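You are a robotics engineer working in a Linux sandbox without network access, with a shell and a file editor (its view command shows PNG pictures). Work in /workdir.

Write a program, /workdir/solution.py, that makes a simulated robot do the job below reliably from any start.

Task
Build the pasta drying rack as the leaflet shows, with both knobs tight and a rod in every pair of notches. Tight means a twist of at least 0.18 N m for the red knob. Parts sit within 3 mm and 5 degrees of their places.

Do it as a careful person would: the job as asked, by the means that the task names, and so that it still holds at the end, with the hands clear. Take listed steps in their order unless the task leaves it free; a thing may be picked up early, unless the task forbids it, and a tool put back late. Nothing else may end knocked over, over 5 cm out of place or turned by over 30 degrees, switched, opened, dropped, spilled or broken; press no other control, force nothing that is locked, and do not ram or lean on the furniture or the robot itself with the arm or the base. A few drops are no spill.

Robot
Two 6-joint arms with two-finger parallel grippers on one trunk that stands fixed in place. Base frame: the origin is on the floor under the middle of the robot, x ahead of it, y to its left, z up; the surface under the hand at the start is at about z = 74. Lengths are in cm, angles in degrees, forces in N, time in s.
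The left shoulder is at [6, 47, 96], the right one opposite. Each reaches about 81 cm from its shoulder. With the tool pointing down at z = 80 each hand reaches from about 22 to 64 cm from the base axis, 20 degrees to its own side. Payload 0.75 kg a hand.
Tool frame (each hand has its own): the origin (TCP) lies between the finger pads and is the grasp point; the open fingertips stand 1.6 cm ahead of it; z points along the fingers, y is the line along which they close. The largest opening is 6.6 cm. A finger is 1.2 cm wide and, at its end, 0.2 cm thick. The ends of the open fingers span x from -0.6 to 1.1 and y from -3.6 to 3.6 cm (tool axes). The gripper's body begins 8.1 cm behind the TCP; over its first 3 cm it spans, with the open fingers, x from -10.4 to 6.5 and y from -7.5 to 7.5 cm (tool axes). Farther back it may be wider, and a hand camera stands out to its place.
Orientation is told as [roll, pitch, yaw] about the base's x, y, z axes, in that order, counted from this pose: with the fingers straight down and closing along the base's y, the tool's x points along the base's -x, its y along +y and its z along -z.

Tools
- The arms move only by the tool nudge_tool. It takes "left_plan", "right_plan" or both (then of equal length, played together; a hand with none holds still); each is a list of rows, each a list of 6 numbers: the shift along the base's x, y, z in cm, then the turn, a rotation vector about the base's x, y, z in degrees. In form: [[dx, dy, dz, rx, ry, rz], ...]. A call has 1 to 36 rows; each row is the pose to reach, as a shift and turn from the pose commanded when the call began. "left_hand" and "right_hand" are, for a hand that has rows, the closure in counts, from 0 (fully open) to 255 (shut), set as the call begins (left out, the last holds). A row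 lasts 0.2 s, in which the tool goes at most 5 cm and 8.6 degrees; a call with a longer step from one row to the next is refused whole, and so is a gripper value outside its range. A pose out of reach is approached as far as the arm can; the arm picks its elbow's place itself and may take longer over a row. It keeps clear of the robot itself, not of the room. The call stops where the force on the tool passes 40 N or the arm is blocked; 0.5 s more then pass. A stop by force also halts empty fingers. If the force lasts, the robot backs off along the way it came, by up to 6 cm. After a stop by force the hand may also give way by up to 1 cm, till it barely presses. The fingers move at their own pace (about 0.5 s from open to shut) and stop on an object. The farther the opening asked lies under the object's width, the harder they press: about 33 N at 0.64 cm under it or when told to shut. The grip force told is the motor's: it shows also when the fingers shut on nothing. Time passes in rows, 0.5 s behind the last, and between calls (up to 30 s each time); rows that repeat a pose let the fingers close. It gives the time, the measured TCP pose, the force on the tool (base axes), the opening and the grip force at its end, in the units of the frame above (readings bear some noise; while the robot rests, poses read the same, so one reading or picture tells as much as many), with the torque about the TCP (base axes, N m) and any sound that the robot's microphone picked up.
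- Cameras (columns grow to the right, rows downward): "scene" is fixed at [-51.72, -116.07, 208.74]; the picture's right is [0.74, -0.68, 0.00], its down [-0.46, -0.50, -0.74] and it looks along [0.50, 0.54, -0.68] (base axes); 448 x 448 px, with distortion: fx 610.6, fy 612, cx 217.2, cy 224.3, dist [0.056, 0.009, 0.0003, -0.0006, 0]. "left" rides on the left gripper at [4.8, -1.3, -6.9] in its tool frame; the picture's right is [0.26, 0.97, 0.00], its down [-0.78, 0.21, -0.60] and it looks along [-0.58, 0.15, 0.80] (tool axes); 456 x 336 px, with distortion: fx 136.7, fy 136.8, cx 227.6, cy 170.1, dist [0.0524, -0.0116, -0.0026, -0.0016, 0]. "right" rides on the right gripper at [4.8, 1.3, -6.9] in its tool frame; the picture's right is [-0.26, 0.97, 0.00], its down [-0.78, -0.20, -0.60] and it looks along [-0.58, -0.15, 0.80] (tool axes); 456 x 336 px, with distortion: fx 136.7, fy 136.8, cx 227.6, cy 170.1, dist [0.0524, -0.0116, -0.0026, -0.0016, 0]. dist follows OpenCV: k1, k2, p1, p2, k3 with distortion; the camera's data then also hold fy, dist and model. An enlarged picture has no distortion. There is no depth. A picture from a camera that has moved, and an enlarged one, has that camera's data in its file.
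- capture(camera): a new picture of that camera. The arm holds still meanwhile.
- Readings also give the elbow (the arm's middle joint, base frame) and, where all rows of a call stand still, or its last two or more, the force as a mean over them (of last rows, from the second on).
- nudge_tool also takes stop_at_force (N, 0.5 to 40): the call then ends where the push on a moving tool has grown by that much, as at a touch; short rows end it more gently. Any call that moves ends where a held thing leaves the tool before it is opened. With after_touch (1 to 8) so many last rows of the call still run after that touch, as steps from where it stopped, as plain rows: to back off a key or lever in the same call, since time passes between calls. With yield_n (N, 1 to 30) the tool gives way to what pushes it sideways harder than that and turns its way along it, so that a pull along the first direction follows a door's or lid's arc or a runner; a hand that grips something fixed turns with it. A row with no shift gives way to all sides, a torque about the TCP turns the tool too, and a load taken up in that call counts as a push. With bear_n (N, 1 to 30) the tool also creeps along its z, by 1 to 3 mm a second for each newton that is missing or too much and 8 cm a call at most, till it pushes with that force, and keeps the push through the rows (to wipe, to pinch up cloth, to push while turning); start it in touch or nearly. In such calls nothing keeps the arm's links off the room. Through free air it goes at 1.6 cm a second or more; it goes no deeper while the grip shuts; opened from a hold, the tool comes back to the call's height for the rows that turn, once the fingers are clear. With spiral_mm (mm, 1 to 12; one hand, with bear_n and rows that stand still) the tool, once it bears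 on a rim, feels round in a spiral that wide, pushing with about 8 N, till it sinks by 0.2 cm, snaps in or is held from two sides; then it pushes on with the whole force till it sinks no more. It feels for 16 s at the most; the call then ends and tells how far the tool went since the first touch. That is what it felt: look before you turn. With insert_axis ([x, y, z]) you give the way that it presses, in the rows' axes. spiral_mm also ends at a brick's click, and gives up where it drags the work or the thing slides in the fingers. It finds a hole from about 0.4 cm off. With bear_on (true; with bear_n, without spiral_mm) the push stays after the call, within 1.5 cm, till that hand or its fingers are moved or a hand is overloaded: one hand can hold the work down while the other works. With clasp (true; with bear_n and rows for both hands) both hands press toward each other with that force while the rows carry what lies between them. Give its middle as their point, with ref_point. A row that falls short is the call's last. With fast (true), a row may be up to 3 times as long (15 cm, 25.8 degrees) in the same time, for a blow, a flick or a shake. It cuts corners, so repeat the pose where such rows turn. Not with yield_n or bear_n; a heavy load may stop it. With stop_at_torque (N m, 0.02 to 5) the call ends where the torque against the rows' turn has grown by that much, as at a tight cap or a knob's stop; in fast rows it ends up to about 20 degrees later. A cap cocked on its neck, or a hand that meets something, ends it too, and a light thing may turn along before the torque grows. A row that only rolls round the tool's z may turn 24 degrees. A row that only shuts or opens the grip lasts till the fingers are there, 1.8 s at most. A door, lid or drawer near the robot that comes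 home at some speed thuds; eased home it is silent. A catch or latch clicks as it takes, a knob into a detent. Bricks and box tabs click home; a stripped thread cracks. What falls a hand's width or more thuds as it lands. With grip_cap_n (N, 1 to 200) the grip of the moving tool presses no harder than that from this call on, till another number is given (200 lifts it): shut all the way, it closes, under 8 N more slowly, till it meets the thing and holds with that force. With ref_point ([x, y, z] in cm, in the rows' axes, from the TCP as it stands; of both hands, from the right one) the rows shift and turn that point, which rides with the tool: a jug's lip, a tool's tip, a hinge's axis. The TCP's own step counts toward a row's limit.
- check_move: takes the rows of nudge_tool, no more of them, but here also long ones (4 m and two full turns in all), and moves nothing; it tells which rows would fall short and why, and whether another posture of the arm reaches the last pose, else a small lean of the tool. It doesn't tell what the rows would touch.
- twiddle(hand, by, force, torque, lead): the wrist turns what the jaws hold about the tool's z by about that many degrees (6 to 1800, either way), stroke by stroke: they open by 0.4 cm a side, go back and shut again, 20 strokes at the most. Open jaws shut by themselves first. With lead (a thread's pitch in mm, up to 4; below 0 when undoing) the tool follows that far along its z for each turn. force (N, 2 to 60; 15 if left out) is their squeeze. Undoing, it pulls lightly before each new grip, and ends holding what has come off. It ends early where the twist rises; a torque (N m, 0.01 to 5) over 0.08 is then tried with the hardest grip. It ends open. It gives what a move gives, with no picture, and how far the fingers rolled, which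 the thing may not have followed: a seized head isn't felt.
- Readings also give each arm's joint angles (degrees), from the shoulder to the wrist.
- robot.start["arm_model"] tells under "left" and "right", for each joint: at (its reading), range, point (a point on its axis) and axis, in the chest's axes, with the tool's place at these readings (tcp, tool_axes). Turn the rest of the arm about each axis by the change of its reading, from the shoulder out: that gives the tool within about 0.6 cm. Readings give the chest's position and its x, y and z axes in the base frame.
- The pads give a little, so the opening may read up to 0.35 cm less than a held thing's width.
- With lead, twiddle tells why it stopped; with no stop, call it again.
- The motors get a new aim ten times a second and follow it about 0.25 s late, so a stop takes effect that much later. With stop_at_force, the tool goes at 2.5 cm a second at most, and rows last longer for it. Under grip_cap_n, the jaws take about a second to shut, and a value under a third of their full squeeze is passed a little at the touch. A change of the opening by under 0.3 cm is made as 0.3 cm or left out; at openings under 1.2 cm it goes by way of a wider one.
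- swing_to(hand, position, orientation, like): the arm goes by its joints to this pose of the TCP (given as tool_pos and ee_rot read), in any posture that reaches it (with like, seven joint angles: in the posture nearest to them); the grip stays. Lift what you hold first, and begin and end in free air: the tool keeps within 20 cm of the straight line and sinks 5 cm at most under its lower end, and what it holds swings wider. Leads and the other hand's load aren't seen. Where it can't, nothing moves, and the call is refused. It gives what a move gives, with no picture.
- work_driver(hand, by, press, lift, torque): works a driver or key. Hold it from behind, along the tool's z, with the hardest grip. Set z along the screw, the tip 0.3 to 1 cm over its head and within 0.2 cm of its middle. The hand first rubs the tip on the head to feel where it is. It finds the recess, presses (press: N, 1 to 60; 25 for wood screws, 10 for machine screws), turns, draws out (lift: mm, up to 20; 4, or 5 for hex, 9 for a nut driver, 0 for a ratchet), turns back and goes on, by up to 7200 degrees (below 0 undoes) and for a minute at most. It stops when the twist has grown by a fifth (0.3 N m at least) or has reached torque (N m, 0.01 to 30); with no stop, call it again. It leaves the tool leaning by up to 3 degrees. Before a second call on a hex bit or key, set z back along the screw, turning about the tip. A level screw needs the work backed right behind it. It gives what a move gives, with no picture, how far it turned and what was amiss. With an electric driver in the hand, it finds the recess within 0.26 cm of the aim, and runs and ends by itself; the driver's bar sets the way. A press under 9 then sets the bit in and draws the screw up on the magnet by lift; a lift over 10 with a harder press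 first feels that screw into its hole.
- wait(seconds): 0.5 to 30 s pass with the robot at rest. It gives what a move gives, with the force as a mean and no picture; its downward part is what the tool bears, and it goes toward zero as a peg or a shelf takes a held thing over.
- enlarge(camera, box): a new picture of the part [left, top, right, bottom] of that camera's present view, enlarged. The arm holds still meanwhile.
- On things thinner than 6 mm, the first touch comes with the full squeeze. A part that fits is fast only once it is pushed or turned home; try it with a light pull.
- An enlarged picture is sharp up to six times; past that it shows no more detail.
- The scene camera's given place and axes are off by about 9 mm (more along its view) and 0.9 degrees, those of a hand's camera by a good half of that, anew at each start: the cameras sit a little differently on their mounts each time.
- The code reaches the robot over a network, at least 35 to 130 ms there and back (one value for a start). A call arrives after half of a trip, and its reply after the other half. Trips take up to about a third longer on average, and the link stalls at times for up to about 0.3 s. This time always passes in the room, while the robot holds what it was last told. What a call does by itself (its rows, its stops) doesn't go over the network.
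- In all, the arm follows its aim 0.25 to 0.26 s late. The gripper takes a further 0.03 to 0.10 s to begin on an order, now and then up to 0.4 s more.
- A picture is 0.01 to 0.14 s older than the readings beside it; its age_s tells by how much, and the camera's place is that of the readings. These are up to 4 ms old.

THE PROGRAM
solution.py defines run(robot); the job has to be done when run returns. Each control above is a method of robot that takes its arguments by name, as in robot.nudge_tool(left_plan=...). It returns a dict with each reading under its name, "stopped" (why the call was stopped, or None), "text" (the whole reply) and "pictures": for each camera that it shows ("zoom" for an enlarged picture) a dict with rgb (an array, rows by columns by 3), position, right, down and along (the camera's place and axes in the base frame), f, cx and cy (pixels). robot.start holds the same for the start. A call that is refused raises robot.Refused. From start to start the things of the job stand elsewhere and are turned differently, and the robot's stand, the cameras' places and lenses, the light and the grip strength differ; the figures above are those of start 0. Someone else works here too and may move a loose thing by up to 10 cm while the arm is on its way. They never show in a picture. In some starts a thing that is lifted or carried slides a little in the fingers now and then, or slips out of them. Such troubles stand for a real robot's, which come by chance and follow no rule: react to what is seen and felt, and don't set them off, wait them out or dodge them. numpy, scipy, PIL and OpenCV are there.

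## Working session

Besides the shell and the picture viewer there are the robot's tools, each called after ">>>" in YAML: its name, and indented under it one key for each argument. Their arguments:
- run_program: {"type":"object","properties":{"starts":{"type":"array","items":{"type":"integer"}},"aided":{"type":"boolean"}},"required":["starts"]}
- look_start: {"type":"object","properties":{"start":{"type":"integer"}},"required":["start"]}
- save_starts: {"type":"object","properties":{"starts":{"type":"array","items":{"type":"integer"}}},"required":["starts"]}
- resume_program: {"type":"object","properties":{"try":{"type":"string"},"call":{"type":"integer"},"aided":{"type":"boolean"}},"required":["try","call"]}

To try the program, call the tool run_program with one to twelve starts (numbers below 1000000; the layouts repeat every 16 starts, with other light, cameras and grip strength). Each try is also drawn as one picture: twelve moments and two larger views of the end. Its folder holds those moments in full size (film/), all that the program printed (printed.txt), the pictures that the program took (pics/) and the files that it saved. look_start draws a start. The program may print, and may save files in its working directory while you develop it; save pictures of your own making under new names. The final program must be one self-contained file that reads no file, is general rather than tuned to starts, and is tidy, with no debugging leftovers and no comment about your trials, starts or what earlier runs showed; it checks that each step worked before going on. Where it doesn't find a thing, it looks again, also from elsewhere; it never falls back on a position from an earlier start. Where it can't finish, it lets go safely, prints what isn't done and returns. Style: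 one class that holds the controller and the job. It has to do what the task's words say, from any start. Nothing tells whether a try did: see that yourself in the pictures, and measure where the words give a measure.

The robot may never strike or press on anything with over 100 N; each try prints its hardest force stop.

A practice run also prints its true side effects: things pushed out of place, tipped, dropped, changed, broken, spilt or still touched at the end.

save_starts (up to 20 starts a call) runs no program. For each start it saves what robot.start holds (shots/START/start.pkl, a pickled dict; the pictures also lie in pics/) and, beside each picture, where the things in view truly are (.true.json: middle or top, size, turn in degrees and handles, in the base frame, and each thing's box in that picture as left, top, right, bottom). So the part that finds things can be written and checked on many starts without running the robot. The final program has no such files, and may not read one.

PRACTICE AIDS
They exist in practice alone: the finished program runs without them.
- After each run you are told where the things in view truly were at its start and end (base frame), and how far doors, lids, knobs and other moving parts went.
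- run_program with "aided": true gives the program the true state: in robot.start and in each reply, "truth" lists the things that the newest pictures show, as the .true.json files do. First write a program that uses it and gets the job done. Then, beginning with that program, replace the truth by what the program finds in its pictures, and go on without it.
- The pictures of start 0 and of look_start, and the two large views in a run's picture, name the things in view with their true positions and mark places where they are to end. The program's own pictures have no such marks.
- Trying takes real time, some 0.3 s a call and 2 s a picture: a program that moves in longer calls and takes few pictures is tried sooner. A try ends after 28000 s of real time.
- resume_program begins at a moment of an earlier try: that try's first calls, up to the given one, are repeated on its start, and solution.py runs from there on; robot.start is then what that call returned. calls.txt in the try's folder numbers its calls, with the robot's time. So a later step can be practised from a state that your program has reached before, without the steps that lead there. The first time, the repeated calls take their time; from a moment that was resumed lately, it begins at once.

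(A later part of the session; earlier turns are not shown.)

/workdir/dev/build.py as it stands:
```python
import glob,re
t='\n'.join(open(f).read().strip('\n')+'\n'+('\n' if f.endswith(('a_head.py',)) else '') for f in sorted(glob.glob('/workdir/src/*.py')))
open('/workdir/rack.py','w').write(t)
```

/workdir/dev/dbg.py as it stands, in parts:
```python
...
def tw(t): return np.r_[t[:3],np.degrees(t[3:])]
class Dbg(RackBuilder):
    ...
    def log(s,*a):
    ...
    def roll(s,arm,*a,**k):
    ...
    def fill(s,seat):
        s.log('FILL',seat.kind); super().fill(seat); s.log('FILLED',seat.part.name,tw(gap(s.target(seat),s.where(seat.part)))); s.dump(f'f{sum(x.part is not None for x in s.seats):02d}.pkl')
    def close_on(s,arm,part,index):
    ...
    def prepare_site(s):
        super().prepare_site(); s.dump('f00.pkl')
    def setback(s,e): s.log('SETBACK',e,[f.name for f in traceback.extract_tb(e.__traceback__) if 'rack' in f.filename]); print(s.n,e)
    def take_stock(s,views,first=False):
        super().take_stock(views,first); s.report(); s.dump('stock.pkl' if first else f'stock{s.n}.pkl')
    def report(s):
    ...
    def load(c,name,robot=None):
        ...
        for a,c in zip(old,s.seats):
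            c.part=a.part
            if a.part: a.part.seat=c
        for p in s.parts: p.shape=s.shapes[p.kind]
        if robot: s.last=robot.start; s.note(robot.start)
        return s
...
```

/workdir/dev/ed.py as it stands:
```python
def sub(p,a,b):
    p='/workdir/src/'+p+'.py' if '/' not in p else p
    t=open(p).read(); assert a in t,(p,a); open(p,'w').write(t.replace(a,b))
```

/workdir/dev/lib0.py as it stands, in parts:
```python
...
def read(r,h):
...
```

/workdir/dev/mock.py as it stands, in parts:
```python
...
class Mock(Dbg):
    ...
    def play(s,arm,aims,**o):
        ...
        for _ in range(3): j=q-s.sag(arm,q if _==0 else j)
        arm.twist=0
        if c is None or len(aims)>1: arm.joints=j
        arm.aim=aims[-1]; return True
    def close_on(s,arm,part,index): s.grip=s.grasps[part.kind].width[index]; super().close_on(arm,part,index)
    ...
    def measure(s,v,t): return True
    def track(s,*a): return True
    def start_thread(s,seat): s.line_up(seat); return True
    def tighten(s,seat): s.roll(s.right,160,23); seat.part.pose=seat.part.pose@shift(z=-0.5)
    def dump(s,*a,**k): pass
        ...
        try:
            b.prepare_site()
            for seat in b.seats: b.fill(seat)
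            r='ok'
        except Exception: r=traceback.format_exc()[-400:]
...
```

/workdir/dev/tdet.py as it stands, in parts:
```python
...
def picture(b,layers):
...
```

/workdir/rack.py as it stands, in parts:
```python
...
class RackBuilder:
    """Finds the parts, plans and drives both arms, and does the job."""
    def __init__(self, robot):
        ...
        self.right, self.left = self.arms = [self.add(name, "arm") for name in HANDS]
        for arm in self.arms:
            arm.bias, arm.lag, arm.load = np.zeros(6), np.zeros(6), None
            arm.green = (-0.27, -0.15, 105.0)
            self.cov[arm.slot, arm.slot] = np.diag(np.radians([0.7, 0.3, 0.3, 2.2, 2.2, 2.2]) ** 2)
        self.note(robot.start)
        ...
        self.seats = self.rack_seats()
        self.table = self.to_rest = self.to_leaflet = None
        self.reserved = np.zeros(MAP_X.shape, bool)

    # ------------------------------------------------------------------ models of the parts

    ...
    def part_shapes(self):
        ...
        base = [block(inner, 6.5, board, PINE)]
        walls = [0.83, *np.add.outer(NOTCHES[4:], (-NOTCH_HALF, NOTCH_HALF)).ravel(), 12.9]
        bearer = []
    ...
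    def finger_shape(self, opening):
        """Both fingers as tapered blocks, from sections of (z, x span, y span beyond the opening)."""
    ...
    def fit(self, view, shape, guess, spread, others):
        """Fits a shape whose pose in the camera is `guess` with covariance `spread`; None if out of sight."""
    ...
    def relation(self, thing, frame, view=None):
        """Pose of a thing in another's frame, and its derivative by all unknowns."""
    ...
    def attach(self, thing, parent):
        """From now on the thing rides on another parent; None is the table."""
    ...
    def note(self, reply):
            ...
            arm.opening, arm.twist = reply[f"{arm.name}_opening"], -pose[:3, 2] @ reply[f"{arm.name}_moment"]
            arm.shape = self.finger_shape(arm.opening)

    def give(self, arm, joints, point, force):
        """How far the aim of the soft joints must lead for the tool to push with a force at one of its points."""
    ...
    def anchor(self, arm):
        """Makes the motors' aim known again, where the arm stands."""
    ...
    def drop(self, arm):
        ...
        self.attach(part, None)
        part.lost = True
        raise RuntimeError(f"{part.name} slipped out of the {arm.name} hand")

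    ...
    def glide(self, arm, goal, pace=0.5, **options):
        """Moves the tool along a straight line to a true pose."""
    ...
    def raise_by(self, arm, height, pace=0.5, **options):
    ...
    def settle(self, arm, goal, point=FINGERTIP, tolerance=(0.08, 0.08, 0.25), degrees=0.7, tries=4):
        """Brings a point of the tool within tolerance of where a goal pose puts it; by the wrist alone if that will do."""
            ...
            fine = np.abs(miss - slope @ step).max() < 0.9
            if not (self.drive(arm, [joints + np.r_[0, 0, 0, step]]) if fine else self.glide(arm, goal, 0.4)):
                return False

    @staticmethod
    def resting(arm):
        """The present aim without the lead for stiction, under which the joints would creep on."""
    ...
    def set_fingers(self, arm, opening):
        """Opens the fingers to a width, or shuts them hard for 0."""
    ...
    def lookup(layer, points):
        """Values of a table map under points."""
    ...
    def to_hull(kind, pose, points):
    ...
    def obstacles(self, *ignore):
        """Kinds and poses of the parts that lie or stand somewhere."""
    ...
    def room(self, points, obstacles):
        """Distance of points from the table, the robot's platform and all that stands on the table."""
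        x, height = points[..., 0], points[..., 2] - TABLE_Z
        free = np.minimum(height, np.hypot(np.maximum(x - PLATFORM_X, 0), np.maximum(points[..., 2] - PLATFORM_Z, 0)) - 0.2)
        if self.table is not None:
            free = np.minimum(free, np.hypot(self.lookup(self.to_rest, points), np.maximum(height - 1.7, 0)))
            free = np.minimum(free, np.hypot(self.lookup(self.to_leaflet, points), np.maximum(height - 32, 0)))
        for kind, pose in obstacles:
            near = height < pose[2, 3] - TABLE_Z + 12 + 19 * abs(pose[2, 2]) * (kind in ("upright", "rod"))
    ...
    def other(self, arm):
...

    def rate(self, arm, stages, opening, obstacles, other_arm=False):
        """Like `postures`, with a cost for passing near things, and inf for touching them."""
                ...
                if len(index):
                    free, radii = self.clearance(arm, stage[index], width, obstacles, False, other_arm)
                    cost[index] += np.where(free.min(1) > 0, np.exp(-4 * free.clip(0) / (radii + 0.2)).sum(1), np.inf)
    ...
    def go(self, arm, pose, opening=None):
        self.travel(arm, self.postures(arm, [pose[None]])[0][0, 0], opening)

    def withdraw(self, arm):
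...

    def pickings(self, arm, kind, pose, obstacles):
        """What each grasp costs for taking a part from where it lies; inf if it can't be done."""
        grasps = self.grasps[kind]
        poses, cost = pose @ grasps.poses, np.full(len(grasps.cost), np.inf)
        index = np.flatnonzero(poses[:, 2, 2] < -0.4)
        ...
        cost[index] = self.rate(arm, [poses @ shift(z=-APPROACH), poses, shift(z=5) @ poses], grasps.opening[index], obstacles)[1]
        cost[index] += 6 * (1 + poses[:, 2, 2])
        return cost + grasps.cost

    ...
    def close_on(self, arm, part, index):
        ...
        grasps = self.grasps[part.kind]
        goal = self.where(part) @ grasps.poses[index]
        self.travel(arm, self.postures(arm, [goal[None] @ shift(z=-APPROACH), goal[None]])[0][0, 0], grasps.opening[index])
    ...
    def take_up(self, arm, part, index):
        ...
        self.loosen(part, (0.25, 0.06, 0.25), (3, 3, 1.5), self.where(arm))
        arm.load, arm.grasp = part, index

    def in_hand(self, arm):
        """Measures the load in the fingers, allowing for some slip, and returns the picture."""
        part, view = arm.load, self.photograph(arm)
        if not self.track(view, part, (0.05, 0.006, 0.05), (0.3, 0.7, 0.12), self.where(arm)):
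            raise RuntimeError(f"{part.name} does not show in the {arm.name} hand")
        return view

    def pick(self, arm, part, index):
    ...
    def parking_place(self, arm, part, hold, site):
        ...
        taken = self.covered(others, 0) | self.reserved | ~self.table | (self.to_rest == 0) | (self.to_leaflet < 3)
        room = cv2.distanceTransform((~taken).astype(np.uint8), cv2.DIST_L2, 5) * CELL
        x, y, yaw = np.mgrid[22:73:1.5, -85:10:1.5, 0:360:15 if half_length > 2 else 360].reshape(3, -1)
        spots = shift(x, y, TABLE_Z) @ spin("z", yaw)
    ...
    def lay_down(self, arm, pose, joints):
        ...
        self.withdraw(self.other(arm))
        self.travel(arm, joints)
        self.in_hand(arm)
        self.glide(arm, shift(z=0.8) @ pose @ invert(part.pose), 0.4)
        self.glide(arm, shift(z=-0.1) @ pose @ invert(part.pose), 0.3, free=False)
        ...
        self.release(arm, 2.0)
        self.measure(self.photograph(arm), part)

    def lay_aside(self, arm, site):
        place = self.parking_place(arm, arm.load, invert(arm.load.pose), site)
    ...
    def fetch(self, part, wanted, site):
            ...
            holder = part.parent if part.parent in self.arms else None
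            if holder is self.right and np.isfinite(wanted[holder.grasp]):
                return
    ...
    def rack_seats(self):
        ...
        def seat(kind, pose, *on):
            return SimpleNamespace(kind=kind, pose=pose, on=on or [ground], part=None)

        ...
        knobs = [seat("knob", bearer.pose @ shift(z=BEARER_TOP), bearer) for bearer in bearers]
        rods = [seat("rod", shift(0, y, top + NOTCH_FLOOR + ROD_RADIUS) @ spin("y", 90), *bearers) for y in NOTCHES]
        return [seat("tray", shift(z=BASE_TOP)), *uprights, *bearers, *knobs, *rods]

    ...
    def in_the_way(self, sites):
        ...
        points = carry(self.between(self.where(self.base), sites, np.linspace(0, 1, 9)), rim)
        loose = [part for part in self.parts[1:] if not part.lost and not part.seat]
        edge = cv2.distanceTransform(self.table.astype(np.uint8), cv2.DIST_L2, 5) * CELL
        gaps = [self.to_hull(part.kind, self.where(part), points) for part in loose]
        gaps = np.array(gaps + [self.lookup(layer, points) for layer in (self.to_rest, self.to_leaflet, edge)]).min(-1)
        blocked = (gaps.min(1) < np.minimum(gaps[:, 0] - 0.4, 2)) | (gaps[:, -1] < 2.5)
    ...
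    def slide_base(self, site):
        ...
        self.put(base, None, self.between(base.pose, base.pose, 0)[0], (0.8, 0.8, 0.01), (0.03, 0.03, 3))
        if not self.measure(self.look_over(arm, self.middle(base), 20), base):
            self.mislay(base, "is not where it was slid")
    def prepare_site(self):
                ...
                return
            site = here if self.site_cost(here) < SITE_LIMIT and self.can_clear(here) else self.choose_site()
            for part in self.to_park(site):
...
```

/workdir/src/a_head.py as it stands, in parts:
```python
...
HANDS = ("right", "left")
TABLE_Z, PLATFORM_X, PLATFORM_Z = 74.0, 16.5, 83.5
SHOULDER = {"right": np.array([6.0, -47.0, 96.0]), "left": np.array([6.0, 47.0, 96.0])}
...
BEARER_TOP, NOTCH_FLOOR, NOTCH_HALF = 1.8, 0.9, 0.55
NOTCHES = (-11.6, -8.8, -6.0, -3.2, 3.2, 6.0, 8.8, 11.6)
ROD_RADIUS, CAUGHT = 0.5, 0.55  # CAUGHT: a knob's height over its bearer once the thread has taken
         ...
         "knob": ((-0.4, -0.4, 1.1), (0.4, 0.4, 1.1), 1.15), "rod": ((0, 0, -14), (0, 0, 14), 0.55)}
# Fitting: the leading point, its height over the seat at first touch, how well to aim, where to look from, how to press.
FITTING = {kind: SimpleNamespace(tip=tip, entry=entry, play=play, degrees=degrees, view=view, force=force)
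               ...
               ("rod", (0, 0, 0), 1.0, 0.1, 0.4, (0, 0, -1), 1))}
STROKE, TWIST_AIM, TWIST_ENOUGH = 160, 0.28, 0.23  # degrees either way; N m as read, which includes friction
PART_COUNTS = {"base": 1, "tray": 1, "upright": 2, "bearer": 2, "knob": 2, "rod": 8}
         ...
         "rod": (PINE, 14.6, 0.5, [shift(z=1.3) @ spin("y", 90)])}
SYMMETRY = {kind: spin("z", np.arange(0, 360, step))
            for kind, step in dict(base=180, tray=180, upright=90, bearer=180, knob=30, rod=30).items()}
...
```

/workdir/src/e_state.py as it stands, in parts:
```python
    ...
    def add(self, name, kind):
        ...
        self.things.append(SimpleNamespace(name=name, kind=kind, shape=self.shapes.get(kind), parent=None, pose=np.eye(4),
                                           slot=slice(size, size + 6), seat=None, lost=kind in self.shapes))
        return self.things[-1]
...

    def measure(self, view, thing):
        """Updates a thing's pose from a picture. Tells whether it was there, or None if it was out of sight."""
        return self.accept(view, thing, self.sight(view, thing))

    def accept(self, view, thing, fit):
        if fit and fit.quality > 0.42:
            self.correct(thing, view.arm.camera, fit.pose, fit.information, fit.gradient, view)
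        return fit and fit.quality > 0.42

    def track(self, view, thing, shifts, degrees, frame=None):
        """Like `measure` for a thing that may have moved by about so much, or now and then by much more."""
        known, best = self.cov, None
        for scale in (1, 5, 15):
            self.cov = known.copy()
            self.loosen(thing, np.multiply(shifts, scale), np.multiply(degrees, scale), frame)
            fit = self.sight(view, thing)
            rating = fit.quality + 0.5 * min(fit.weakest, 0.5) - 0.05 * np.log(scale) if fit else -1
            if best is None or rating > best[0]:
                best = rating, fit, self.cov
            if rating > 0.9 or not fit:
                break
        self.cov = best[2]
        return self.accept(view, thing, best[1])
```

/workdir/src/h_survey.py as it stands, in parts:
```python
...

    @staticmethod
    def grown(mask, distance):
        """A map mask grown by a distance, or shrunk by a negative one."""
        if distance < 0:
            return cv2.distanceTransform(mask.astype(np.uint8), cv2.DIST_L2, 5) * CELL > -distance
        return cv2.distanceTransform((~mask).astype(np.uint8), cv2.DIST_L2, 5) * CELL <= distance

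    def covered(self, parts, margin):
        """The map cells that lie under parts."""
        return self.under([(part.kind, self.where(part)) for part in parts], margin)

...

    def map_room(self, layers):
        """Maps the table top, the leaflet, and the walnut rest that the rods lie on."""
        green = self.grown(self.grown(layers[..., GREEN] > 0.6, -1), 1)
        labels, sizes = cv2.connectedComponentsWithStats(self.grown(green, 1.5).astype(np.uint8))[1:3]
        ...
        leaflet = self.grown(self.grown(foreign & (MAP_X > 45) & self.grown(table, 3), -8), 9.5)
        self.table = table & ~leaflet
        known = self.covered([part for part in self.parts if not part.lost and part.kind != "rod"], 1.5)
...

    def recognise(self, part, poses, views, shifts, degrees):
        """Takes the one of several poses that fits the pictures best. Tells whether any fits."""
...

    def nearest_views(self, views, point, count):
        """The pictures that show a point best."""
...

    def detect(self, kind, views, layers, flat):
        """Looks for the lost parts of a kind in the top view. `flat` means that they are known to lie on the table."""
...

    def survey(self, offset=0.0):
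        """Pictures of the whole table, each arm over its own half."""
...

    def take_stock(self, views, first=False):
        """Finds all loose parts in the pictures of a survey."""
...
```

```bash
cd /workdir/dev; grep -h -A12 'GRASP right tray' ../runs/013_start*/log.txt | grep gripped; grep -n "track(\|\.rate(" ../src/*.py | cut -c1-60 | tr '\n' ' '
cat > /tmp/e.py <<'E'
from ed import sub
# ---- constants
sub('a_head','TABLE_Z, PLATFORM_X, PLATFORM_Z = 74.0, 16.5, 83.5','TABLE_Z, PLATFORM_X, PLATFORM_Z, PLATFORM_MARGIN = 74.0, 16.5, 83.5, 2.0')
sub('a_head','NOTCHES = (-11.6, -8.8, -6.0, -3.2, 3.2, 6.0, 8.8, 11.6)','NOTCHES = (3.2, 6.0, 8.8, 11.6)')
sub('b_models','NOTCHES[4:]','NOTCHES')
t=open('/workdir/src/a_head.py').read(); a=t.index('# Fitting:'); b=t.index('STROKE, TWIST_AIM')
t=t[:a]+'''# Fitting: the leading point, its height over the seat at first touch and when let go, how well to aim, where to look
# from, how hard to press, how far the part may have slid in the fingers, and the points by which its seat is judged.
FITTING = {kind: SimpleNamespace(**dict(zip("tip entry last play degrees view force slide marks".split(), values)))
           for kind, *values in (
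               ("tray", (0, 0, 0), 0.6, -0.1, 0.12, 0.8, (0, 0, -2), 2, (2.5, 15), [(7, 4, 0), (-7, 4, 0), (0, -4, 0)]),
               ("upright", (0, 0, -FOOT_TENON), FOOT_TENON, -0.1, 0.08, 0.7, (0, 0, -3), 10, (2.5, 12), [(0, 0, 0), (0, 0, 5)]),
               ("bearer", (0, 0, 0), BEARER_TOP + STUD, -0.1, 0.08, 0.7, (0, 4, 0), 10, (1, 12), [(5, 0, 0), (-5, 0, 0)]),
               ("knob", (0, 0, 0), STUD, CAUGHT, 0.06, 1.0, (-2.5, 0, 0), 4, (0.4, 5), [(0, 0, 0), (0, 0, 2)]),
               ("rod", (0, 0, 0), 1.0, 0.15, 0.13, 0.45, (0, 0, -1), 0, (3, 15), [(0, 0, SOCKET_X), (0, 0, -SOCKET_X)]))}
'''+t[b:]
t=t.replace('''SYMMETRY = {kind''','''# Further ways in which a part can lie after a fall.
TUMBLED = {"bearer": [shift(z=z) @ spin("x", a) @ shift(z=-0.9) for a, z in ((90, 1.3), (180, 0.9), (270, 1.3))],
           "knob": [shift(z=2.2) @ spin("x", 180), *(shift(z=1.5) @ spin("z", range(0, 360, 30)) @ spin("y", 90) @ shift(z=-1.1))]}
SYMMETRY = {kind''')
open('/workdir/src/a_head.py','w').write(t)
sub('b_init','''        self.reserved = np.zeros(MAP_X.shape, bool)
''','''        self.reserved = np.zeros(MAP_X.shape, bool)
        self.stalls = 0
''')
# ---- state
sub('e_state','seat=None, lost=kind in self.shapes))','seat=None, lost=kind in self.shapes, fallen=False))')
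t=open('/workdir/src/e_state.py').read(); a=t.index('    def measure(')
t=t[:a]+'''    def measure(self, view, thing):
        """Updates a thing's pose from a picture. Tells whether it was there, or None if it was out of sight."""
        return self.accept(view, thing, self.sight(view, thing))

    def accept(self, view, thing, fit):
        if fit and fit.quality > 0.42:
            self.correct(thing, view.arm.camera, fit.pose, fit.information, fit.gradient, view)
        return fit and fit.quality > 0.42

    def follow(self, view, moves):
        """Measures things that may have moved by about so much, or now and then by much more. `moves` are for `loosen`."""
        known, best = self.cov, None
        for scale in (1, 5, 15):
            self.cov = known.copy()
            for thing, shifts, degrees, frame in moves:
                self.loosen(thing, np.multiply(shifts, scale), np.multiply(degrees, scale), frame)
            fits = [self.sight(view, move[0]) for move in moves]
            ratings = [fit.quality + 0.5 * min(fit.weakest, 0.5) for fit in fits if fit]
            rating = sum(ratings) - 0.05 * np.log(scale) * len(ratings) ** 0.5
            if best is None or rating > best[0]:
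                best = rating, fits, self.cov
            if min(ratings, default=1) > 0.92:
                break
        self.cov = best[2]
        return [self.accept(view, moves[0][0], best[1][0])] + [self.measure(view, move[0]) for move in moves[1:]]

    def track(self, view, thing, shifts, degrees, frame=None):
        return self.follow(view, [(thing, shifts, degrees, frame)])[0]
'''
open('/workdir/src/e_state.py','w').write(t)
# ---- motion
sub('f_motion','''            arm.shape = self.finger_shape(arm.opening)
''','''            arm.shape, arm.gripping = self.finger_shape(arm.opening), reply[f"{arm.name}_grip_force"] > 5
''')
sub('f_motion','''        part.lost = True
''','''        part.lost = part.fallen = True
''')
# ---- planning
sub('g_plan','''        free = np.minimum(height, np.hypot(np.maximum(x - PLATFORM_X, 0), np.maximum(points[..., 2] - PLATFORM_Z, 0)) - 0.2)
''','''        free = np.minimum(height, np.hypot((x - PLATFORM_X).clip(0), (points[..., 2] - PLATFORM_Z).clip(0)) - PLATFORM_MARGIN)
''')
sub('g_plan','def rate(self, arm, stages, opening, obstacles, other_arm=False):','def rate(self, arm, stages, opening, obstacles, loaded=False):')
sub('g_plan','width, obstacles, False, other_arm)','width, obstacles, loaded, False)')
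sub('g_plan','''        self.travel(arm, self.postures(arm, [pose[None]])[0][0, 0], opening)
''','''        """Takes the tool to a pose, or to one above it if there is no room."""
        joints, cost = self.postures(arm, [shift(z=np.arange(0, 16, 3)) @ pose])
        free = self.clearance(arm, joints[0], MAX_OPENING, self.obstacles(), other_arm=False)[0].min(1)
        self.travel(arm, joints[0, np.argmax(np.minimum(free, 3.5) - 99 * np.isinf(cost))], opening)
''')
# ---- survey
t=open('/workdir/src/h_survey.py').read()
t=t.replace('''    def map_room(self, layers):
        """Maps the table top, the leaflet, and the walnut rest that the rods lie on."""
''','''    def map_table(self, layers):
        """Maps the table top and the leaflet that stands on it."""
''')
a=t.index('        self.table = table & ~leaflet'); b=t.index('    @staticmethod\n    def spots')
t=t[:a]+'''        self.table, self.to_leaflet = table & ~leaflet, self.distances(leaflet)

    def map_rest(self, layers):
        """Maps the walnut rest that the rods lie on."""
        found = [part for part in self.parts if not part.lost and part.parent not in self.arms]
        known = self.covered([part for part in found if part.kind != "rod"], 1.5)
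        near = self.covered([part for part in found if part.kind == "rod" and not part.seat], 7) | (self.to_rest < 1)
        rest = (layers[..., WALNUT] > 0.5) & self.grown(self.table, -2) & near & ~known
        self.to_rest = self.distances(self.grown(self.grown(rest, 1.2), -1.2))

'''+t[b:]
a=t.index('    @staticmethod\n    def grown'); b=t.index('    def covered')
t=t[:a]+'''    @staticmethod
    def distances(mask):
        """How far each map cell lies from a mask."""
        return cv2.distanceTransform((~mask).astype(np.uint8), cv2.DIST_L2, 5) * CELL

    def grown(self, mask, distance):
        """A map mask grown by a distance, or shrunk by a negative one."""
        return self.distances(~mask) > -distance if distance < 0 else self.distances(mask) <= distance

'''+t[b:]
a=t.index('    def recognise'); b=t.index('    def nearest_views')
t=t[:a]+'''    def recognise(self, part, poses, views, shifts, degrees, parent=None):
        """Takes the one of several poses that fits the pictures best. Tells whether any fits."""
        ratings = []
        for pose in poses:
            self.put(part, parent, pose, shifts, degrees)
            fits = [fit for fit in (self.sight(view, part) for view in views) if fit]
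            ratings.append(sum((0.6 * fit.quality + 0.4 * fit.weakest) * fit.count for fit in fits) / (10 + sum(fit.count for fit in fits)))
        self.put(part, parent, poses[int(np.argmax(ratings))], shifts, degrees)
        return max(ratings) > 0.33 and any([self.measure(view, part) for view in views])

'''+t[b:]
a=t.index('    def detect'); b=t.index('    def survey')
t=t[:a]+'''    def identify(self, part, spot, views):
        """Finds out how a part lies at a spot of the table, or leaves it lost as it was."""
        pose, ways = part.pose, LYING[part.kind][3] + TUMBLED.get(part.kind, []) * part.fallen
        if part.kind == "rod" or part.fallen:
            spread = (0.7, 0.7, 0.6), (2, 2, 10) if part.kind == "knob" else 2
        else:
            spread = (1.0, 1.0, 0.01), (0.03, 0.03, 3)
        if not self.recognise(part, [spot @ way for way in ways], views, *spread):
            part.pose, part.lost = pose, True
        part.spot = spot

    def detect(self, kind, views, layers):
        """Looks for the lost parts of a kind in the top view."""
        material, half_length, half_width, _ = LYING[kind]
        missing = [part for part in self.parts if part.lost and part.kind == kind]
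        if not missing:
            return
        others = [part for part in self.parts if not part.lost and self.middle(part)[2] < TABLE_Z + 8]
        layer = layers[..., material] + layers[..., STEEL] * (kind == "base" and self.seats[0].done)
        layer *= self.grown(self.table, -1) * ~self.covered([part for part in others if LYING[part.kind][0] == material], 0.5)
        if kind == "bearer":
            layer *= (self.to_rest > 1) * ~self.covered([part for part in others if part.kind == "rod"], 0.5)
        for _, spot in zip(range(len(missing) + 3), self.spots(layer, half_length, half_width)):
            spot = spot @ spin("z", 180 * (spot[:2, 0] @ missing[0].pose[:2, 0] < 0))
            self.identify(missing[0], spot, self.nearest_views(views, spot[:3, 3], 3))
            missing = [part for part in missing if part.lost]
            if not missing:
                break

    def look_over(self, point, distance, yaw=0, arms=None):
        """A picture of the surroundings of a point, from a free place above it; None if no hand gets there."""
        yaws, lean, back = np.mgrid[-90:91:30, 0:61:15, 0:13:4].reshape(3, -1)
        for arm in arms or self.arms:
            heading = np.degrees(np.arctan2(*(point - SHOULDER[arm.name])[1::-1]))
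            poses = upright_tool(*point, heading + yaws, lean) @ shift(-3, 0, -distance - back)
            joints, cost = self.rate(arm, [poses, poses @ shift(z=3)], MAX_OPENING, self.obstacles(), True)
            if np.isfinite(cost).any():
                self.withdraw(self.other(arm))
                best = np.argmin(cost + lean / 20 + back / 4 + np.abs(yaws - yaw) / 45)
                self.travel(arm, joints[0, best], None if arm.load else MAX_OPENING)
                return self.photograph(arm)
        raise RuntimeError("no hand can look there")

'''.replace('; None if no hand gets there','')+t[b:]
a=t.index('    def take_stock')
t=t[:a]+'''    def take_stock(self, views):
        """Checks the loose parts against the pictures of a survey, and finds those that are lost."""
        if self.table is None:
            self.map_table(self.top_view(views))
            self.detect("base", views, self.top_view(views))
            for view in views if not self.base.lost else []:
                self.measure(view, self.base)
            self.map_table(self.top_view(views))
        for part in self.parts[1:]:
            if not part.lost and not part.seat and part.parent not in self.arms:
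                near = self.nearest_views(views, self.middle(part), 2)
                seen = [self.track(view, part, (0.1, 0.1, 0.002), (0.03, 0.03, 0.5)) for view in near]
                part.lost = False in seen and True not in seen
        layers = self.top_view(views)
        for kind in ("base", "upright", "rod", "tray", "knob", "bearer"):
            self.detect(kind, views, layers)
        self.map_rest(self.top_view(views))
'''
open('/workdir/src/h_survey.py','w').write(t)
sub('b_init','self.table = self.to_rest = self.to_leaflet = None','self.table, self.to_leaflet, self.to_rest = None, np.full(MAP_X.shape, 99.0), np.full(MAP_X.shape, 99.0)')
sub('g_plan','''        if self.table is not None:
            free = np.minimum(free, np.hypot(self.lookup(self.to_rest, points), np.maximum(height - 1.7, 0)))
            free = np.minimum(free, np.hypot(self.lookup(self.to_leaflet, points), np.maximum(height - 32, 0)))
''','''        free = np.minimum(free, np.hypot(self.lookup(self.to_rest, points), np.maximum(height - 1.7, 0)))
        free = np.minimum(free, np.hypot(self.lookup(self.to_leaflet, points), np.maximum(height - 32, 0)))
''')
# ---- grasping
sub('i_grasp','''    def pickings(self, arm, kind, pose, obstacles):''','''    def grip_poses(self, kind, pose):
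        """The tool's poses for all grasps of a part. Close to the robot's platform they lean away from it."""
        poses = pose @ self.grasps[kind].poses
        near = ramp(poses[:, 0, 3], 27, 23) * ramp(poses[:, 2, 3], 84, 80) * (kind != "base")
        return poses @ shift(*FINGERTIP) @ spin("x", 15 * near * poses[:, 0, 1]) @ shift(*-FINGERTIP)

    def pickings(self, arm, kind, pose, obstacles):''')
sub('i_grasp','''inf if it can't be done."""
        grasps = self.grasps[kind]
        poses, cost = pose @ grasps.poses, np''','''inf if it can't be done. Setbacks vary the choice."""
        grasps = self.grasps[kind]
        poses, cost = self.grip_poses(kind, pose), np''')
sub('i_grasp','''        cost[index] += 6 * (1 + poses[:, 2, 2])
''','''        cost[index] += 6 * (1 + poses[:, 2, 2]) + max(self.stalls - 1, 0) * self.random.uniform(0, 2, len(index))
''')
sub('i_grasp','goal = self.where(part) @ grasps.poses[index]','goal = self.grip_poses(part.kind, self.where(part))[index]')
sub('i_grasp','''        self.glide(arm, goal, 0.4)
        self.settle(arm, goal, tolerance=(0.3, 0.3, 0.15), degrees=2, tries=1)
        self.set_fingers(arm, 0)
        if not -0.5''','''        self.glide(arm, goal, 0.4)
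        self.settle(arm, goal, tolerance=(0.3, 0.3, 0.15), degrees=2, tries=1)
        if np.linalg.norm(gap(self.where(arm), goal)[:3]) < 0.8:
            self.set_fingers(arm, 0)
        if not -0.5''')
sub('i_grasp','''        arm.load, arm.grasp = part, index

''','''        arm.load, arm.grasp, arm.stance, part.fallen = part, index, self.stance(part.kind, invert(nominal)), False

    def stance(self, kind, pose):
        """The middle and the long axis of a part at a pose."""
        shape = self.shapes[kind]
        return carry(pose, (shape.low + shape.high)[None] / 2)[0], pose[:3, 0 if kind in ("tray", "bearer") else 2]

    def holds_well(self, arm):
        """Whether the load still sits in the fingers about as it was to be gripped."""
        (middle, axis), (distance, degrees) = self.stance(arm.load.kind, arm.load.pose), FITTING[arm.load.kind].slide
        return np.linalg.norm(middle - arm.stance[0]) < distance and abs(axis @ arm.stance[1]) > np.cos(np.radians(degrees))

''')
sub('i_grasp','''        """Measures the load in the fingers, allowing for some slip, and returns the picture."""
        part, view = arm.load, self.photograph(arm)
        if not self.track(view, part, (0.05, 0.006, 0.05), (0.3, 0.7, 0.12), self.where(arm)):
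            raise RuntimeError(f"{part.name} does not show in the {arm.name} hand")
        return view
''','''        """Measures the load in the fingers, however it may have slid, and returns the picture."""
        part, view = arm.load, self.photograph(arm)
        if not self.track(view, part, (0.05, 0.006, 0.05), (0.3, 0.7, 0.12), self.where(arm)):
            x, pitch = np.mgrid[-1.5:2:1.5, -60:61:10].reshape(2, -1)
            pose = part.pose
            if not self.recognise(part, shift(x, 0, 0.8) @ spin("y", pitch) @ shift(z=-0.8) @ pose, [view], 0.4, 3, arm):
                self.put(part, arm, pose, 0.4, 3)
                raise RuntimeError(f"{part.name} does not show in the {arm.name} hand")
        return view
''')
sub('i_grasp','''        room = cv2.distanceTransform((~taken).astype(np.uint8), cv2.DIST_L2, 5) * CELL
''','''        room = self.distances(taken)
''')
sub('i_grasp','''        self.travel(arm, joints)
        self.in_hand(arm)
        self.glide(arm, shift(z=0.8)''','''        self.travel(arm, joints)
        self.track(self.photograph(arm), part, (0.05, 0.006, 0.05), (0.3, 0.7, 0.12), self.where(arm))
        self.glide(arm, shift(z=0.8)''')
sub('i_grasp','''        self.measure(self.photograph(arm), part)

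    def lay_aside''','''        if not self.track(self.photograph(arm), part, (0.05, 0.05, 0.05 * (part.kind == "rod")), (0, 0, 0.3)):
            part.fallen = True
            self.mislay(part, "is not where it was laid")

    def lay_aside''')
sub('i_grasp','''            if holder is self.right and np.isfinite(wanted[holder.grasp]):''','''            if holder is self.right and np.isfinite(wanted[holder.grasp]) and self.holds_well(holder):''')
# ---- site
sub('j_site','on=on or [ground], part=None)','on=on or [ground], part=None, done=False)')
sub('j_site','''        rods = [seat("rod", shift(0, y, top + NOTCH_FLOOR + ROD_RADIUS) @ spin("y", 90), *bearers) for y in NOTCHES]
''','''        rods = [seat("rod", shift(0, side * y, top + NOTCH_FLOOR + ROD_RADIUS) @ spin("y", 90), *bearers)
                for y in NOTCHES[::-1] for side in (1, -1)]  # side by side in turn, or their weight would tilt the uprights
''')
sub('j_site','''if not part.lost and not part.seat]
        edge = cv2.distanceTransform(self.table.astype(np.uint8), cv2.DIST_L2, 5) * CELL
''','''if not part.lost and not part.seat and part.parent not in self.arms]
''')
sub('j_site','self.to_leaflet, edge)]).min(-1)','self.to_leaflet, self.distances(~self.table))]).min(-1)')
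sub('j_site','self.look_over(arm, self.middle(base), 20)','self.look_over(self.middle(base), 20, arms=[arm])')
sub('j_site','''            site = here if self.site_cost''','''            for arm in self.arms:
                if arm.load:
                    self.lay_aside(arm, here)
            site = here if self.site_cost''')
E
PYTHONPATH=. python3 /tmp/e.py
```

```text
[88 105s]  gripped 0.23
[75 101s]  gripped 0.22
[27 36s]  gripped 0.24
[111 122s]  gripped 0.24
[87 110s]  gripped 0.23
../src/e_state.py:127:    def track(self, view, thing, shift ../src/h_survey.py:119:        joints, cost = self.rate(arm, ../src/h_survey.py:145:                seen = [self.track(vi ../src/i_grasp.py:56:        cost[index] = self.rate(arm, [p ../src/i_grasp.py:66:        stages, cost[index] = self.rate ../src/i_grasp.py:115:            if not self.track(self.pho ../src/i_grasp.py:143:        if not self.track(view, part,  ../src/k_job.py:118:        seen = self.track(view, part, 0. ../src/k_job.py:137:        if not self.track(view, knob, (0 
```

```bash
cd /workdir/dev; cat > ../src/k_job.py <<'E'
    # ------------------------------------------------------------------ fitting the parts

    def target(self, seat):
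        """Where a seat truly is, by the measured poses of the parts that it rests on."""
        poses = [self.where(on.part) @ invert(on.pose) @ seat.pose for on in seat.on]
        if len(poses) == 1:
            return poses[0]
        a, b = (poses[0] @ shift(z=SOCKET_X))[:3, 3], (poses[1] @ shift(z=-SOCKET_X))[:3, 3]
        pose = advance(poses[0], np.r_[(a + b) / 2 - poses[0][:3, 3], np.cross(poses[0][:3, 2], (a - b) / np.linalg.norm(a - b))])
        return pose @ shift(z=(invert(pose) @ self.where(self.base) @ seat.pose)[2, 3] / 2)

    def misfit(self, seat):
        """How far a seat's part is from its place."""
        marks = np.array(FITTING[seat.kind].marks)
        return np.linalg.norm(carry(self.where(seat.part), marks) - carry(self.target(seat), marks), axis=1).max()

    def look_at_rack(self, view):
        """Measures the rack's frame in a picture. Tells for each of its parts whether it showed."""
        moves = [(self.base, (0.04, 0.04, 0.003), (0.03, 0.03, 0.15), None)]
        for seat in self.seats[:5]:
            if seat.part:
                moves.append((seat.part, 0.005, (0.1, 0.1, 0.3) if seat.kind == "upright" else 0.05, self.where(seat.part)))
        return {move[0].name: seen for move, seen in zip(moves, self.follow(view, moves))}

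    def look_at_seat(self, seat):
        """Measures the held part and what it is to rest on, in one picture."""
        seen = self.look_at_rack(self.in_hand(self.right))
        if True not in seen.values() or all(seen[on.part.name] is False for on in seat.on):
            raise RuntimeError(f"{seat.on[0].part.name} is not where it was")
        if not self.holds_well(self.right):
            raise RuntimeError(f"{self.right.load.name} has slid in the fingers")

    def hover(self, seat, height, offset=(0, 0, 0)):
        """The tool's pose with the held part some height over its seat."""
        return shift(z=height) @ self.target(seat) @ invert(self.right.load.pose) @ shift(*offset)

    def height(self, seat):
        """How high the held part is over its seat."""
        return gap(self.hover(seat, 0), self.where(self.right))[2]

    def push(self, arm, point, force):
        """Presses down with a force at a point of the tool, then eases off."""
        aim = arm.aim
        lead = self.give(arm, arm.joints, point, (0, 0, -force))
        if force and self.play(arm, [aim + lead * share for share in (0.33, 0.67, 1, 1)]):
            self.play(arm, [aim])

    def line_up(self, seat):
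        """Brings the held part just over its seat. Returns its leading point, in the tool's frame."""
        arm, way = self.right, FITTING[seat.kind]
        tip = carry(arm.load.pose, np.array([way.tip]))[0]
        self.settle(arm, self.hover(seat, way.entry + 0.8), tip, (0.15, 0.15, 0.3), way.degrees, 2)
        self.look_at_seat(seat)
        self.settle(arm, self.hover(seat, way.entry + 0.35), tip, (way.play, way.play, 0.22), way.degrees, 5)
        return tip

    def lower_into(self, seat):
        """Lowers the held part into its seat. Tells whether it went all the way down."""
        arm, way, tip = self.right, FITTING[seat.kind], self.line_up(seat)
        for height in (way.entry - 0.7, way.last)[way.entry < 1.5:]:
            self.glide(arm, self.hover(seat, height), 0.25, free=False)
            if self.height(seat) > height + 0.3 and not way.force:
                self.glide(arm, self.hover(seat, height - 0.15), 0.25, free=False)
            if self.height(seat) > height + 0.4:
                self.push(arm, tip, way.force / 2)
            if self.height(seat) > height + 0.4:
                return False
        self.push(arm, tip, way.force)
        return True

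    def start_thread(self, seat):
        """Sets the held knob on its stud and turns it a little. Tells whether a light pull lifts the bearer along."""
        arm, knob, bearer = self.right, self.right.load, seat.on[0].part
        self.line_up(seat)
        self.raise_by(arm, 0.3 - self.height(seat), 0.15, free=False)
        self.roll(arm, np.degrees(arm.aim[5]) + 69, 23)
        rolled = turn("z", gap(self.where(knob), self.target(seat))[5])
        self.reframe(knob, rolled)
        for _ in range(3):
            if self.height(seat) < STUD + 0.35:
                self.glide(arm, self.hover(seat, STUD + 0.6), 0.3)
        view = self.photograph(arm)
        self.track(view, knob, (0.05, 0.006, 0.05), (0.3, 0.7, 0.12), self.where(arm))
        known, lying, fits = self.cov.copy(), bearer.pose, []
        lift = self.where(bearer)[:3, :3].T @ gap(self.hover(seat, CAUGHT), self.where(arm))[:3]
        self.loosen(bearer, (0.1, 0.1, 0.15), 1)
        for bearer.pose in (lying @ shift(*lift), lying):
            fits += filter(None, [self.sight(view, bearer)])
        self.cov, fit = known, max(fits, key=lambda each: each.quality + each.weakest, default=None)
        if fit and (invert(fit.pose) @ self.relation(knob, arm.camera)[0])[2, 3] > BEARER_TOP + STUD + 0.1:
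            self.reframe(knob, invert(rolled))
            return False
        self.glide(arm, self.hover(seat, CAUGHT - 0.15), 0.3, free=False)
        self.push(arm, (0, 0, 0), FITTING["knob"].force)
        return True

    def fit_part(self, seat):
        """Puts the part in the right hand into its seat."""
        arm, part, way = self.right, self.right.load, FITTING[seat.kind]
        cost, joints, symmetry = self.placings(arm, seat.kind, self.target(seat), invert(part.pose)[None], self.obstacles())
        if not np.isfinite(cost[0]):
            raise RuntimeError(f"{part.name} can't be fitted as it is held")
        self.reframe(part, invert(symmetry[0]))
        self.withdraw(self.left)
        self.travel(arm, joints[0])
        for _ in range(4):
            views = [self.hover(seat, way.entry + 1.2, np.multiply(way.view, (1, side, 1))) for side in (1, -1)]
            self.glide(arm, min(views, key=lambda pose: np.linalg.norm(pose[:3, 3] - SHOULDER["right"])))
            self.look_at_seat(seat)
            if self.start_thread(seat) if seat.kind == "knob" else self.lower_into(seat):
                break
            self.raise_by(arm, way.entry + 1)
        else:
            raise RuntimeError(f"{part.name} does not go in")
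        support = seat.on[0].part
        self.put(part, support, invert(self.where(support)) @ self.target(seat) @ shift(z=CAUGHT * (seat.kind == "knob")), 0.15, 1)
        seat.part, part.seat, arm.load = part, seat, None

    def regrip(self, seat):
        """Winds the open hand back round a knob and grips it again. Returns how high the knob stands over its bearer."""
        arm, knob = self.right, seat.part
        self.set_fingers(arm, 4.0)
        self.roll(arm, -STROKE, 23)
        view = self.photograph(arm)
        self.look_at_rack(view)
        if not self.track(view, knob, (0.01, 0.01, 0.08), 0.1) or np.linalg.norm(gap(self.target(seat), self.where(knob))[:2]) > 0.35:
            raise RuntimeError(f"{knob.name} is not on its stud")
        self.reframe(knob, turn("z", gap(self.where(knob), self.where(arm) @ TOOL_DOWN)[5]))
        self.settle(arm, self.where(knob) @ shift(z=1.95) @ TOOL_DOWN, (0, 0, 1), (0.1, 0.1, 0.25), 1.2, 3)
        self.set_fingers(arm, 0)
        return gap(self.target(seat), self.where(knob))[2]

    def wring(self, friction):
        """Turns a gripped knob on by degrees while the twist rises. Returns the highest twist felt beyond the friction."""
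        arm, twists = self.right, [0, 0]
        while len(twists) < 14 and twists[-1] < TWIST_AIM:
            self.roll(arm, np.degrees(arm.aim[5]) + 3, 3)
            twists.append(arm.twist - friction)
            if max(twists[:-2]) > max(TWIST_ENOUGH, *np.subtract(twists[-2:], 0.01)):
                break
        return max(twists)

    def tighten(self, seat):
        """Screws a knob down stroke by stroke, until the wrist feels the twist asked for."""
        arm, down, frictions, twists = self.right, False, [0.05], []
        if arm.gripping:
            self.roll(arm, STROKE, 23, stop_at_torque=0.12)
        else:
            joints = self.placings(arm, "knob", self.target(seat), self.grasps["knob"].poses[:1], self.obstacles(seat.part))[1]
            self.travel(arm, joints[0], 4.0)
        for _ in range(16):
            height = self.regrip(seat)
            if down and height < 0.25:
                twists.append(self.wring(np.median(frictions).clip(0, 0.15)))
                if twists[-1] > TWIST_ENOUGH or sum(twist > TWIST_ASKED for twist in twists) > 2:
                    return
                if twists[-1] > 0.1:
                    continue
            down = not self.roll(arm, STROKE, 23 if height > 0.15 else 12, stop_at_torque=0.12) or height < 0.12
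            frictions += [arm.twist] * (height > 0.15 and not down)
        raise RuntimeError(f"{seat.part.name} does not get tight")

    def fill(self, seat):
        """Fetches the handiest part of a seat's kind, fits it, lets go and sees that it sits."""
        def effort(part):
            self.level(part)
            if part.parent in self.arms or self.to_hull("base", self.where(self.base), self.middle(part) * (1, 1, 0) + (0, 0, TABLE_Z)) < 6 \
                    and self.middle(part)[2] > TABLE_Z + 3:
                return -1 - (part.parent in self.arms)
            return min(self.pickings(arm, part.kind, self.where(part), self.obstacles(part)).min() for arm in self.arms)

        if not seat.part:
            loose = [part for part in self.parts if part.kind == seat.kind and not part.seat and not part.lost]
            if not loose:
                raise RuntimeError(f"no loose {seat.kind} is in sight")
            part = min(loose, key=effort)
            self.fetch(part, self.wanted(seat, self.target(seat), self.obstacles(part)), self.where(self.base))
            self.fit_part(seat)
        if seat.kind == "knob":
            self.tighten(seat)
        seat.done = True
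        if self.right.gripping:
            self.release(self.right)
            view = self.photograph(self.right)
            self.look_at_rack(view)
            if self.track(view, seat.part, 0.05, 0.3) is False or self.misfit(seat) > MISFIT:
                raise RuntimeError(f"{seat.part.name} seems not to sit")

    def inspect(self):
        """Looks the rack over from above, and empties the seats whose parts are gone or don't sit."""
        filled = [seat for seat in self.seats if seat.part]
        top = self.where(self.base) @ shift(z=BASE_TOP + (POST_LENGTH + 2) * (len(filled) > 1))
        looks = []
        for x, yaw in ((SOCKET_X - 2, 60), (2 - SOCKET_X, -60)):
            view = self.look_over((top @ shift(x))[:3, 3], 10, yaw)
            looks.append(self.look_at_rack(view))
            looks[-1].update({seat.part.name: self.track(view, seat.part, 0.04, 0.2) for seat in filled if seat.kind in ("knob", "rod")})
        if not any(True in look.values() for look in looks):
            self.base.lost = True
            return
        for seat in filled[::-1]:
            part, seen = seat.part, [look[seat.part.name] for look in looks]
            gone = False in seen and True not in seen
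            fast = seat.kind == "knob" and seat.done or any(on is seat for other in self.seats if other.part for on in other.on)
            if not fast and (gone or self.misfit(seat) > MISFIT + STUD * (seat.kind == "knob")):
                self.attach(part, None)
                seat.part, seat.done, part.seat, part.lost, part.fallen = None, False, None, gone, gone

    # ------------------------------------------------------------------ the job

    def recover(self):
        """After a setback: frees the hands, looks the rack over and searches the table for what is missing."""
        for arm in self.arms:
            if arm.gripping and not arm.load:
                self.release(arm)
        for arm in self.arms:
            if arm.load and self.stalls > 1:
                self.lay_aside(arm, self.where(self.base))
        moved = self.base.lost
        if not moved:
            self.inspect()
        if any(part.lost for part in self.parts):
            for arm in self.arms:
                self.withdraw(arm)
            moved = self.base.lost
            self.take_stock(self.survey(offset=(0, 0, 4, -3)[self.stalls % 4]))
        if self.base.lost:
            raise RuntimeError("the base is not in sight")
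        if moved:
            self.inspect()
        for part in self.parts:
            if part.fallen and not part.lost and part.parent is None and part.kind in TUMBLED:
                self.identify(part, part.spot, [self.look_over(self.middle(part), 7)])

    def assemble(self):
        """Does what is left of the leaflet's steps, and checks the whole."""
        if not self.seats[1].part:
            self.prepare_site()
        for seat in self.seats:
            if not seat.done:
                self.fill(seat)
        self.inspect()
        if self.base.lost or not all(seat.done for seat in self.seats):
            raise RuntimeError("a part has left its seat")

    def attempt(self, *steps):
        """Runs steps until one meets a setback. Tells whether all went through."""
        try:
            for step in steps:
                step()
            return True
        except (RuntimeError, ValueError, self.robot.Refused) as setback:
            print(f"Setback: {setback}")
            return False

    def clear_hands(self):
        for arm in self.arms:
            if arm.load:
                self.attempt(lambda: self.lay_aside(arm, self.where(self.base)))
            if arm.gripping and not arm.load:
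                self.release(arm)
        for arm in self.arms:
            self.attempt(lambda: self.withdraw(arm))

    def build(self):
        for arm in self.arms:
            self.anchor(arm)
        self.attempt(lambda: self.take_stock(self.survey()))
        furthest, steps = 0, [self.recover] * any(part.lost for part in self.parts) + [self.assemble]
        while self.stalls < 8 and not self.attempt(*steps):
            done, steps = sum(seat.done for seat in self.seats), [self.recover, self.assemble]
            self.stalls, furthest = 1 + self.stalls * (done <= furthest), max(done, furthest)
        self.clear_hands()
        missing = [seat.kind for seat in self.seats if not seat.done]
        print(f"Not done: {', '.join(missing)}" if missing else "The rack is built.")


def run(robot):
    RackBuilder(robot).build()
E
cat > /tmp/e.py <<'E'
from ed import sub
sub('a_head','STROKE, TWIST_AIM, TWIST_ENOUGH = 160, 0.28, 0.23  # degrees either way; N m as read, which includes friction',
'''MISFIT = 0.45
STROKE = 160  # degrees either way
TWIST_ASKED, TWIST_ENOUGH, TWIST_AIM = 0.18, 0.22, 0.27  # N m''')
sub('k_job','''            if part.parent in self.arms or self.to_hull("base", self.where(self.base), self.middle(part) * (1, 1, 0) + (0, 0, TABLE_Z)) < 6 \\
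                    and self.middle(part)[2] > TABLE_Z + 3:
                return -1 - (part.parent in self.arms)
''','''            if part.parent in self.arms or self.middle(part)[2] > TABLE_Z + 3:
                return -1 - (part.parent in self.arms)
''')
sub('e_state','fallen=False))','fallen=False, spot=None))')
sub('/workdir/dev/dbg.py','''    def setback(s,e): s.log('SETBACK',e,[f.name for f in traceback.extract_tb(e.__traceback__) if 'rack' in f.filename]); print(s.n,e)
    def take_stock(s,views,first=False):
        super().take_stock(views,first); s.report()''','''    def attempt(s,*steps):
        try:
            for st in steps: st()
            return True
        except (RuntimeError,ValueError,s.robot.Refused) as e:
            s.log('SETBACK',repr(e),[f.name for f in traceback.extract_tb(e.__traceback__) if 'rack' in f.filename]); s.dump(f'set{s.n}.pkl'); s.nset=getattr(s,'nset',0)+1
            if s.nset<5: print(s.n,e)
            return False
    def inspect(s):
        s.log('INSPECT'); super().inspect()
        for x in s.seats:
            if x.part: s.log(' seat',x.part.name,f'{s.misfit(x):.2f}','own',tw(gap(s.target(x),s.where(x.part)))[:3],'base',tw(to_twist(invert(s.where(s.base)@x.pose)@s.where(x.part))))
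        s.log('INSPECTED',sum(x.done for x in s.seats),'lost',[p.name for p in s.parts if p.lost])
    def wring(s,f):
        t=super().wring(f); s.log('WRUNG',round(t,2),'friction',round(f,2)); return t
    def take_stock(s,views):
        first=s.table is None; super().take_stock(views); s.report()''')
sub('/workdir/dev/dbg.py','''s.log('FILLED',seat.part.name,tw(gap(s.target(seat),s.where(seat.part))));''','''s.log('FILLED',seat.part.name,f'{s.misfit(seat):.2f}',tw(gap(s.target(seat),s.where(seat.part))));''')
sub('/workdir/dev/dbg.py','''            c.part=a.part
''','''            c.part=a.part; c.done=getattr(a,'done',a.part is not None)
''')
sub('/workdir/dev/dbg.py','''        for p in s.parts: p.shape=s.shapes[p.kind]
''','''        for p in s.parts: p.shape=s.shapes[p.kind]; p.fallen=getattr(p,'fallen',False); p.spot=getattr(p,'spot',None)
        s.stalls=getattr(s,'stalls',0)
        for a in s.arms: a.gripping=getattr(a,'gripping',False)
''')
sub('/workdir/dev/mock.py','''        arm.twist=0
''','''        arm.twist=0
        if c is not None: arm.gripping=c==255
''')
sub('/workdir/dev/mock.py','''    def track(s,*a): return True
''','''    def follow(s,v,m): return [True]*len(m)
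''')
sub('/workdir/dev/mock.py','''            b.prepare_site()
            for seat in b.seats: b.fill(seat)
''','''            b.assemble()
''')
E
PYTHONPATH=. python3 /tmp/e.py; python3 build.py; (python3 mock.py 009_start{0,1,2,3,4,5} > /tmp/a.txt &  python3 mock.py 009_start{6,7} 013_start{8,9,12,15} > /tmp/b.txt; wait); cat /tmp/a.txt /tmp/b.txt
```

```text
009_start0 ok cpu 13s sim 475s calls 464 pics 152 grasps 26 lays 2 slides 1
009_start1 ok cpu 17s sim 486s calls 485 pics 159 grasps 27 lays 4 slides 1
009_start2 ok cpu 11s sim 495s calls 493 pics 164 grasps 27 lays 3 slides 1
009_start3 ok cpu 11s sim 491s calls 464 pics 152 grasps 26 lays 2 slides 1
009_start4 ok cpu 14s sim 462s calls 449 pics 147 grasps 25 lays 2 slides 1
009_start5 ok cpu 14s sim 446s calls 452 pics 148 grasps 25 lays 2 slides 1
009_start6 ok cpu 12s sim 496s calls 500 pics 165 grasps 28 lays 4 slides 1
009_start7 ok cpu 14s sim 503s calls 462 pics 151 grasps 26 lays 2 slides 1
013_start8 ok cpu 11s sim 499s calls 495 pics 165 grasps 27 lays 4 slides 1
013_start9 ok cpu 11s sim 467s calls 466 pics 153 grasps 26 lays 2 slides 1
013_start12  in close_on
    self.travel(arm, self.postures(arm, [goal[None] @ shift(z=-APPROACH), goal[None]])[0][0, 0], grasps.opening[index])
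    ~~~~~~~~~~~^^^^^^^^^^^^^^^^^^^^^^^^^^^^^^^^^^^^^^^^^^^^^^^^^^^^^^^^^^^^^^^^^^^^^^^^^^^^^^^^^^^^^^^^^^^^^^^^^^^^^^^^
  File "/workdir/rack.py", line 936, in travel
    raise RuntimeError(f"the {arm.name} arm found no way")
RuntimeError: the right arm found no way
 cpu 9s sim 185s calls 208 pics 69 grasps 10 lays 2 slides 1
013_start15 ok cpu 12s sim 492s calls 460 pics 150 grasps 26 lays 2 slides 1
```

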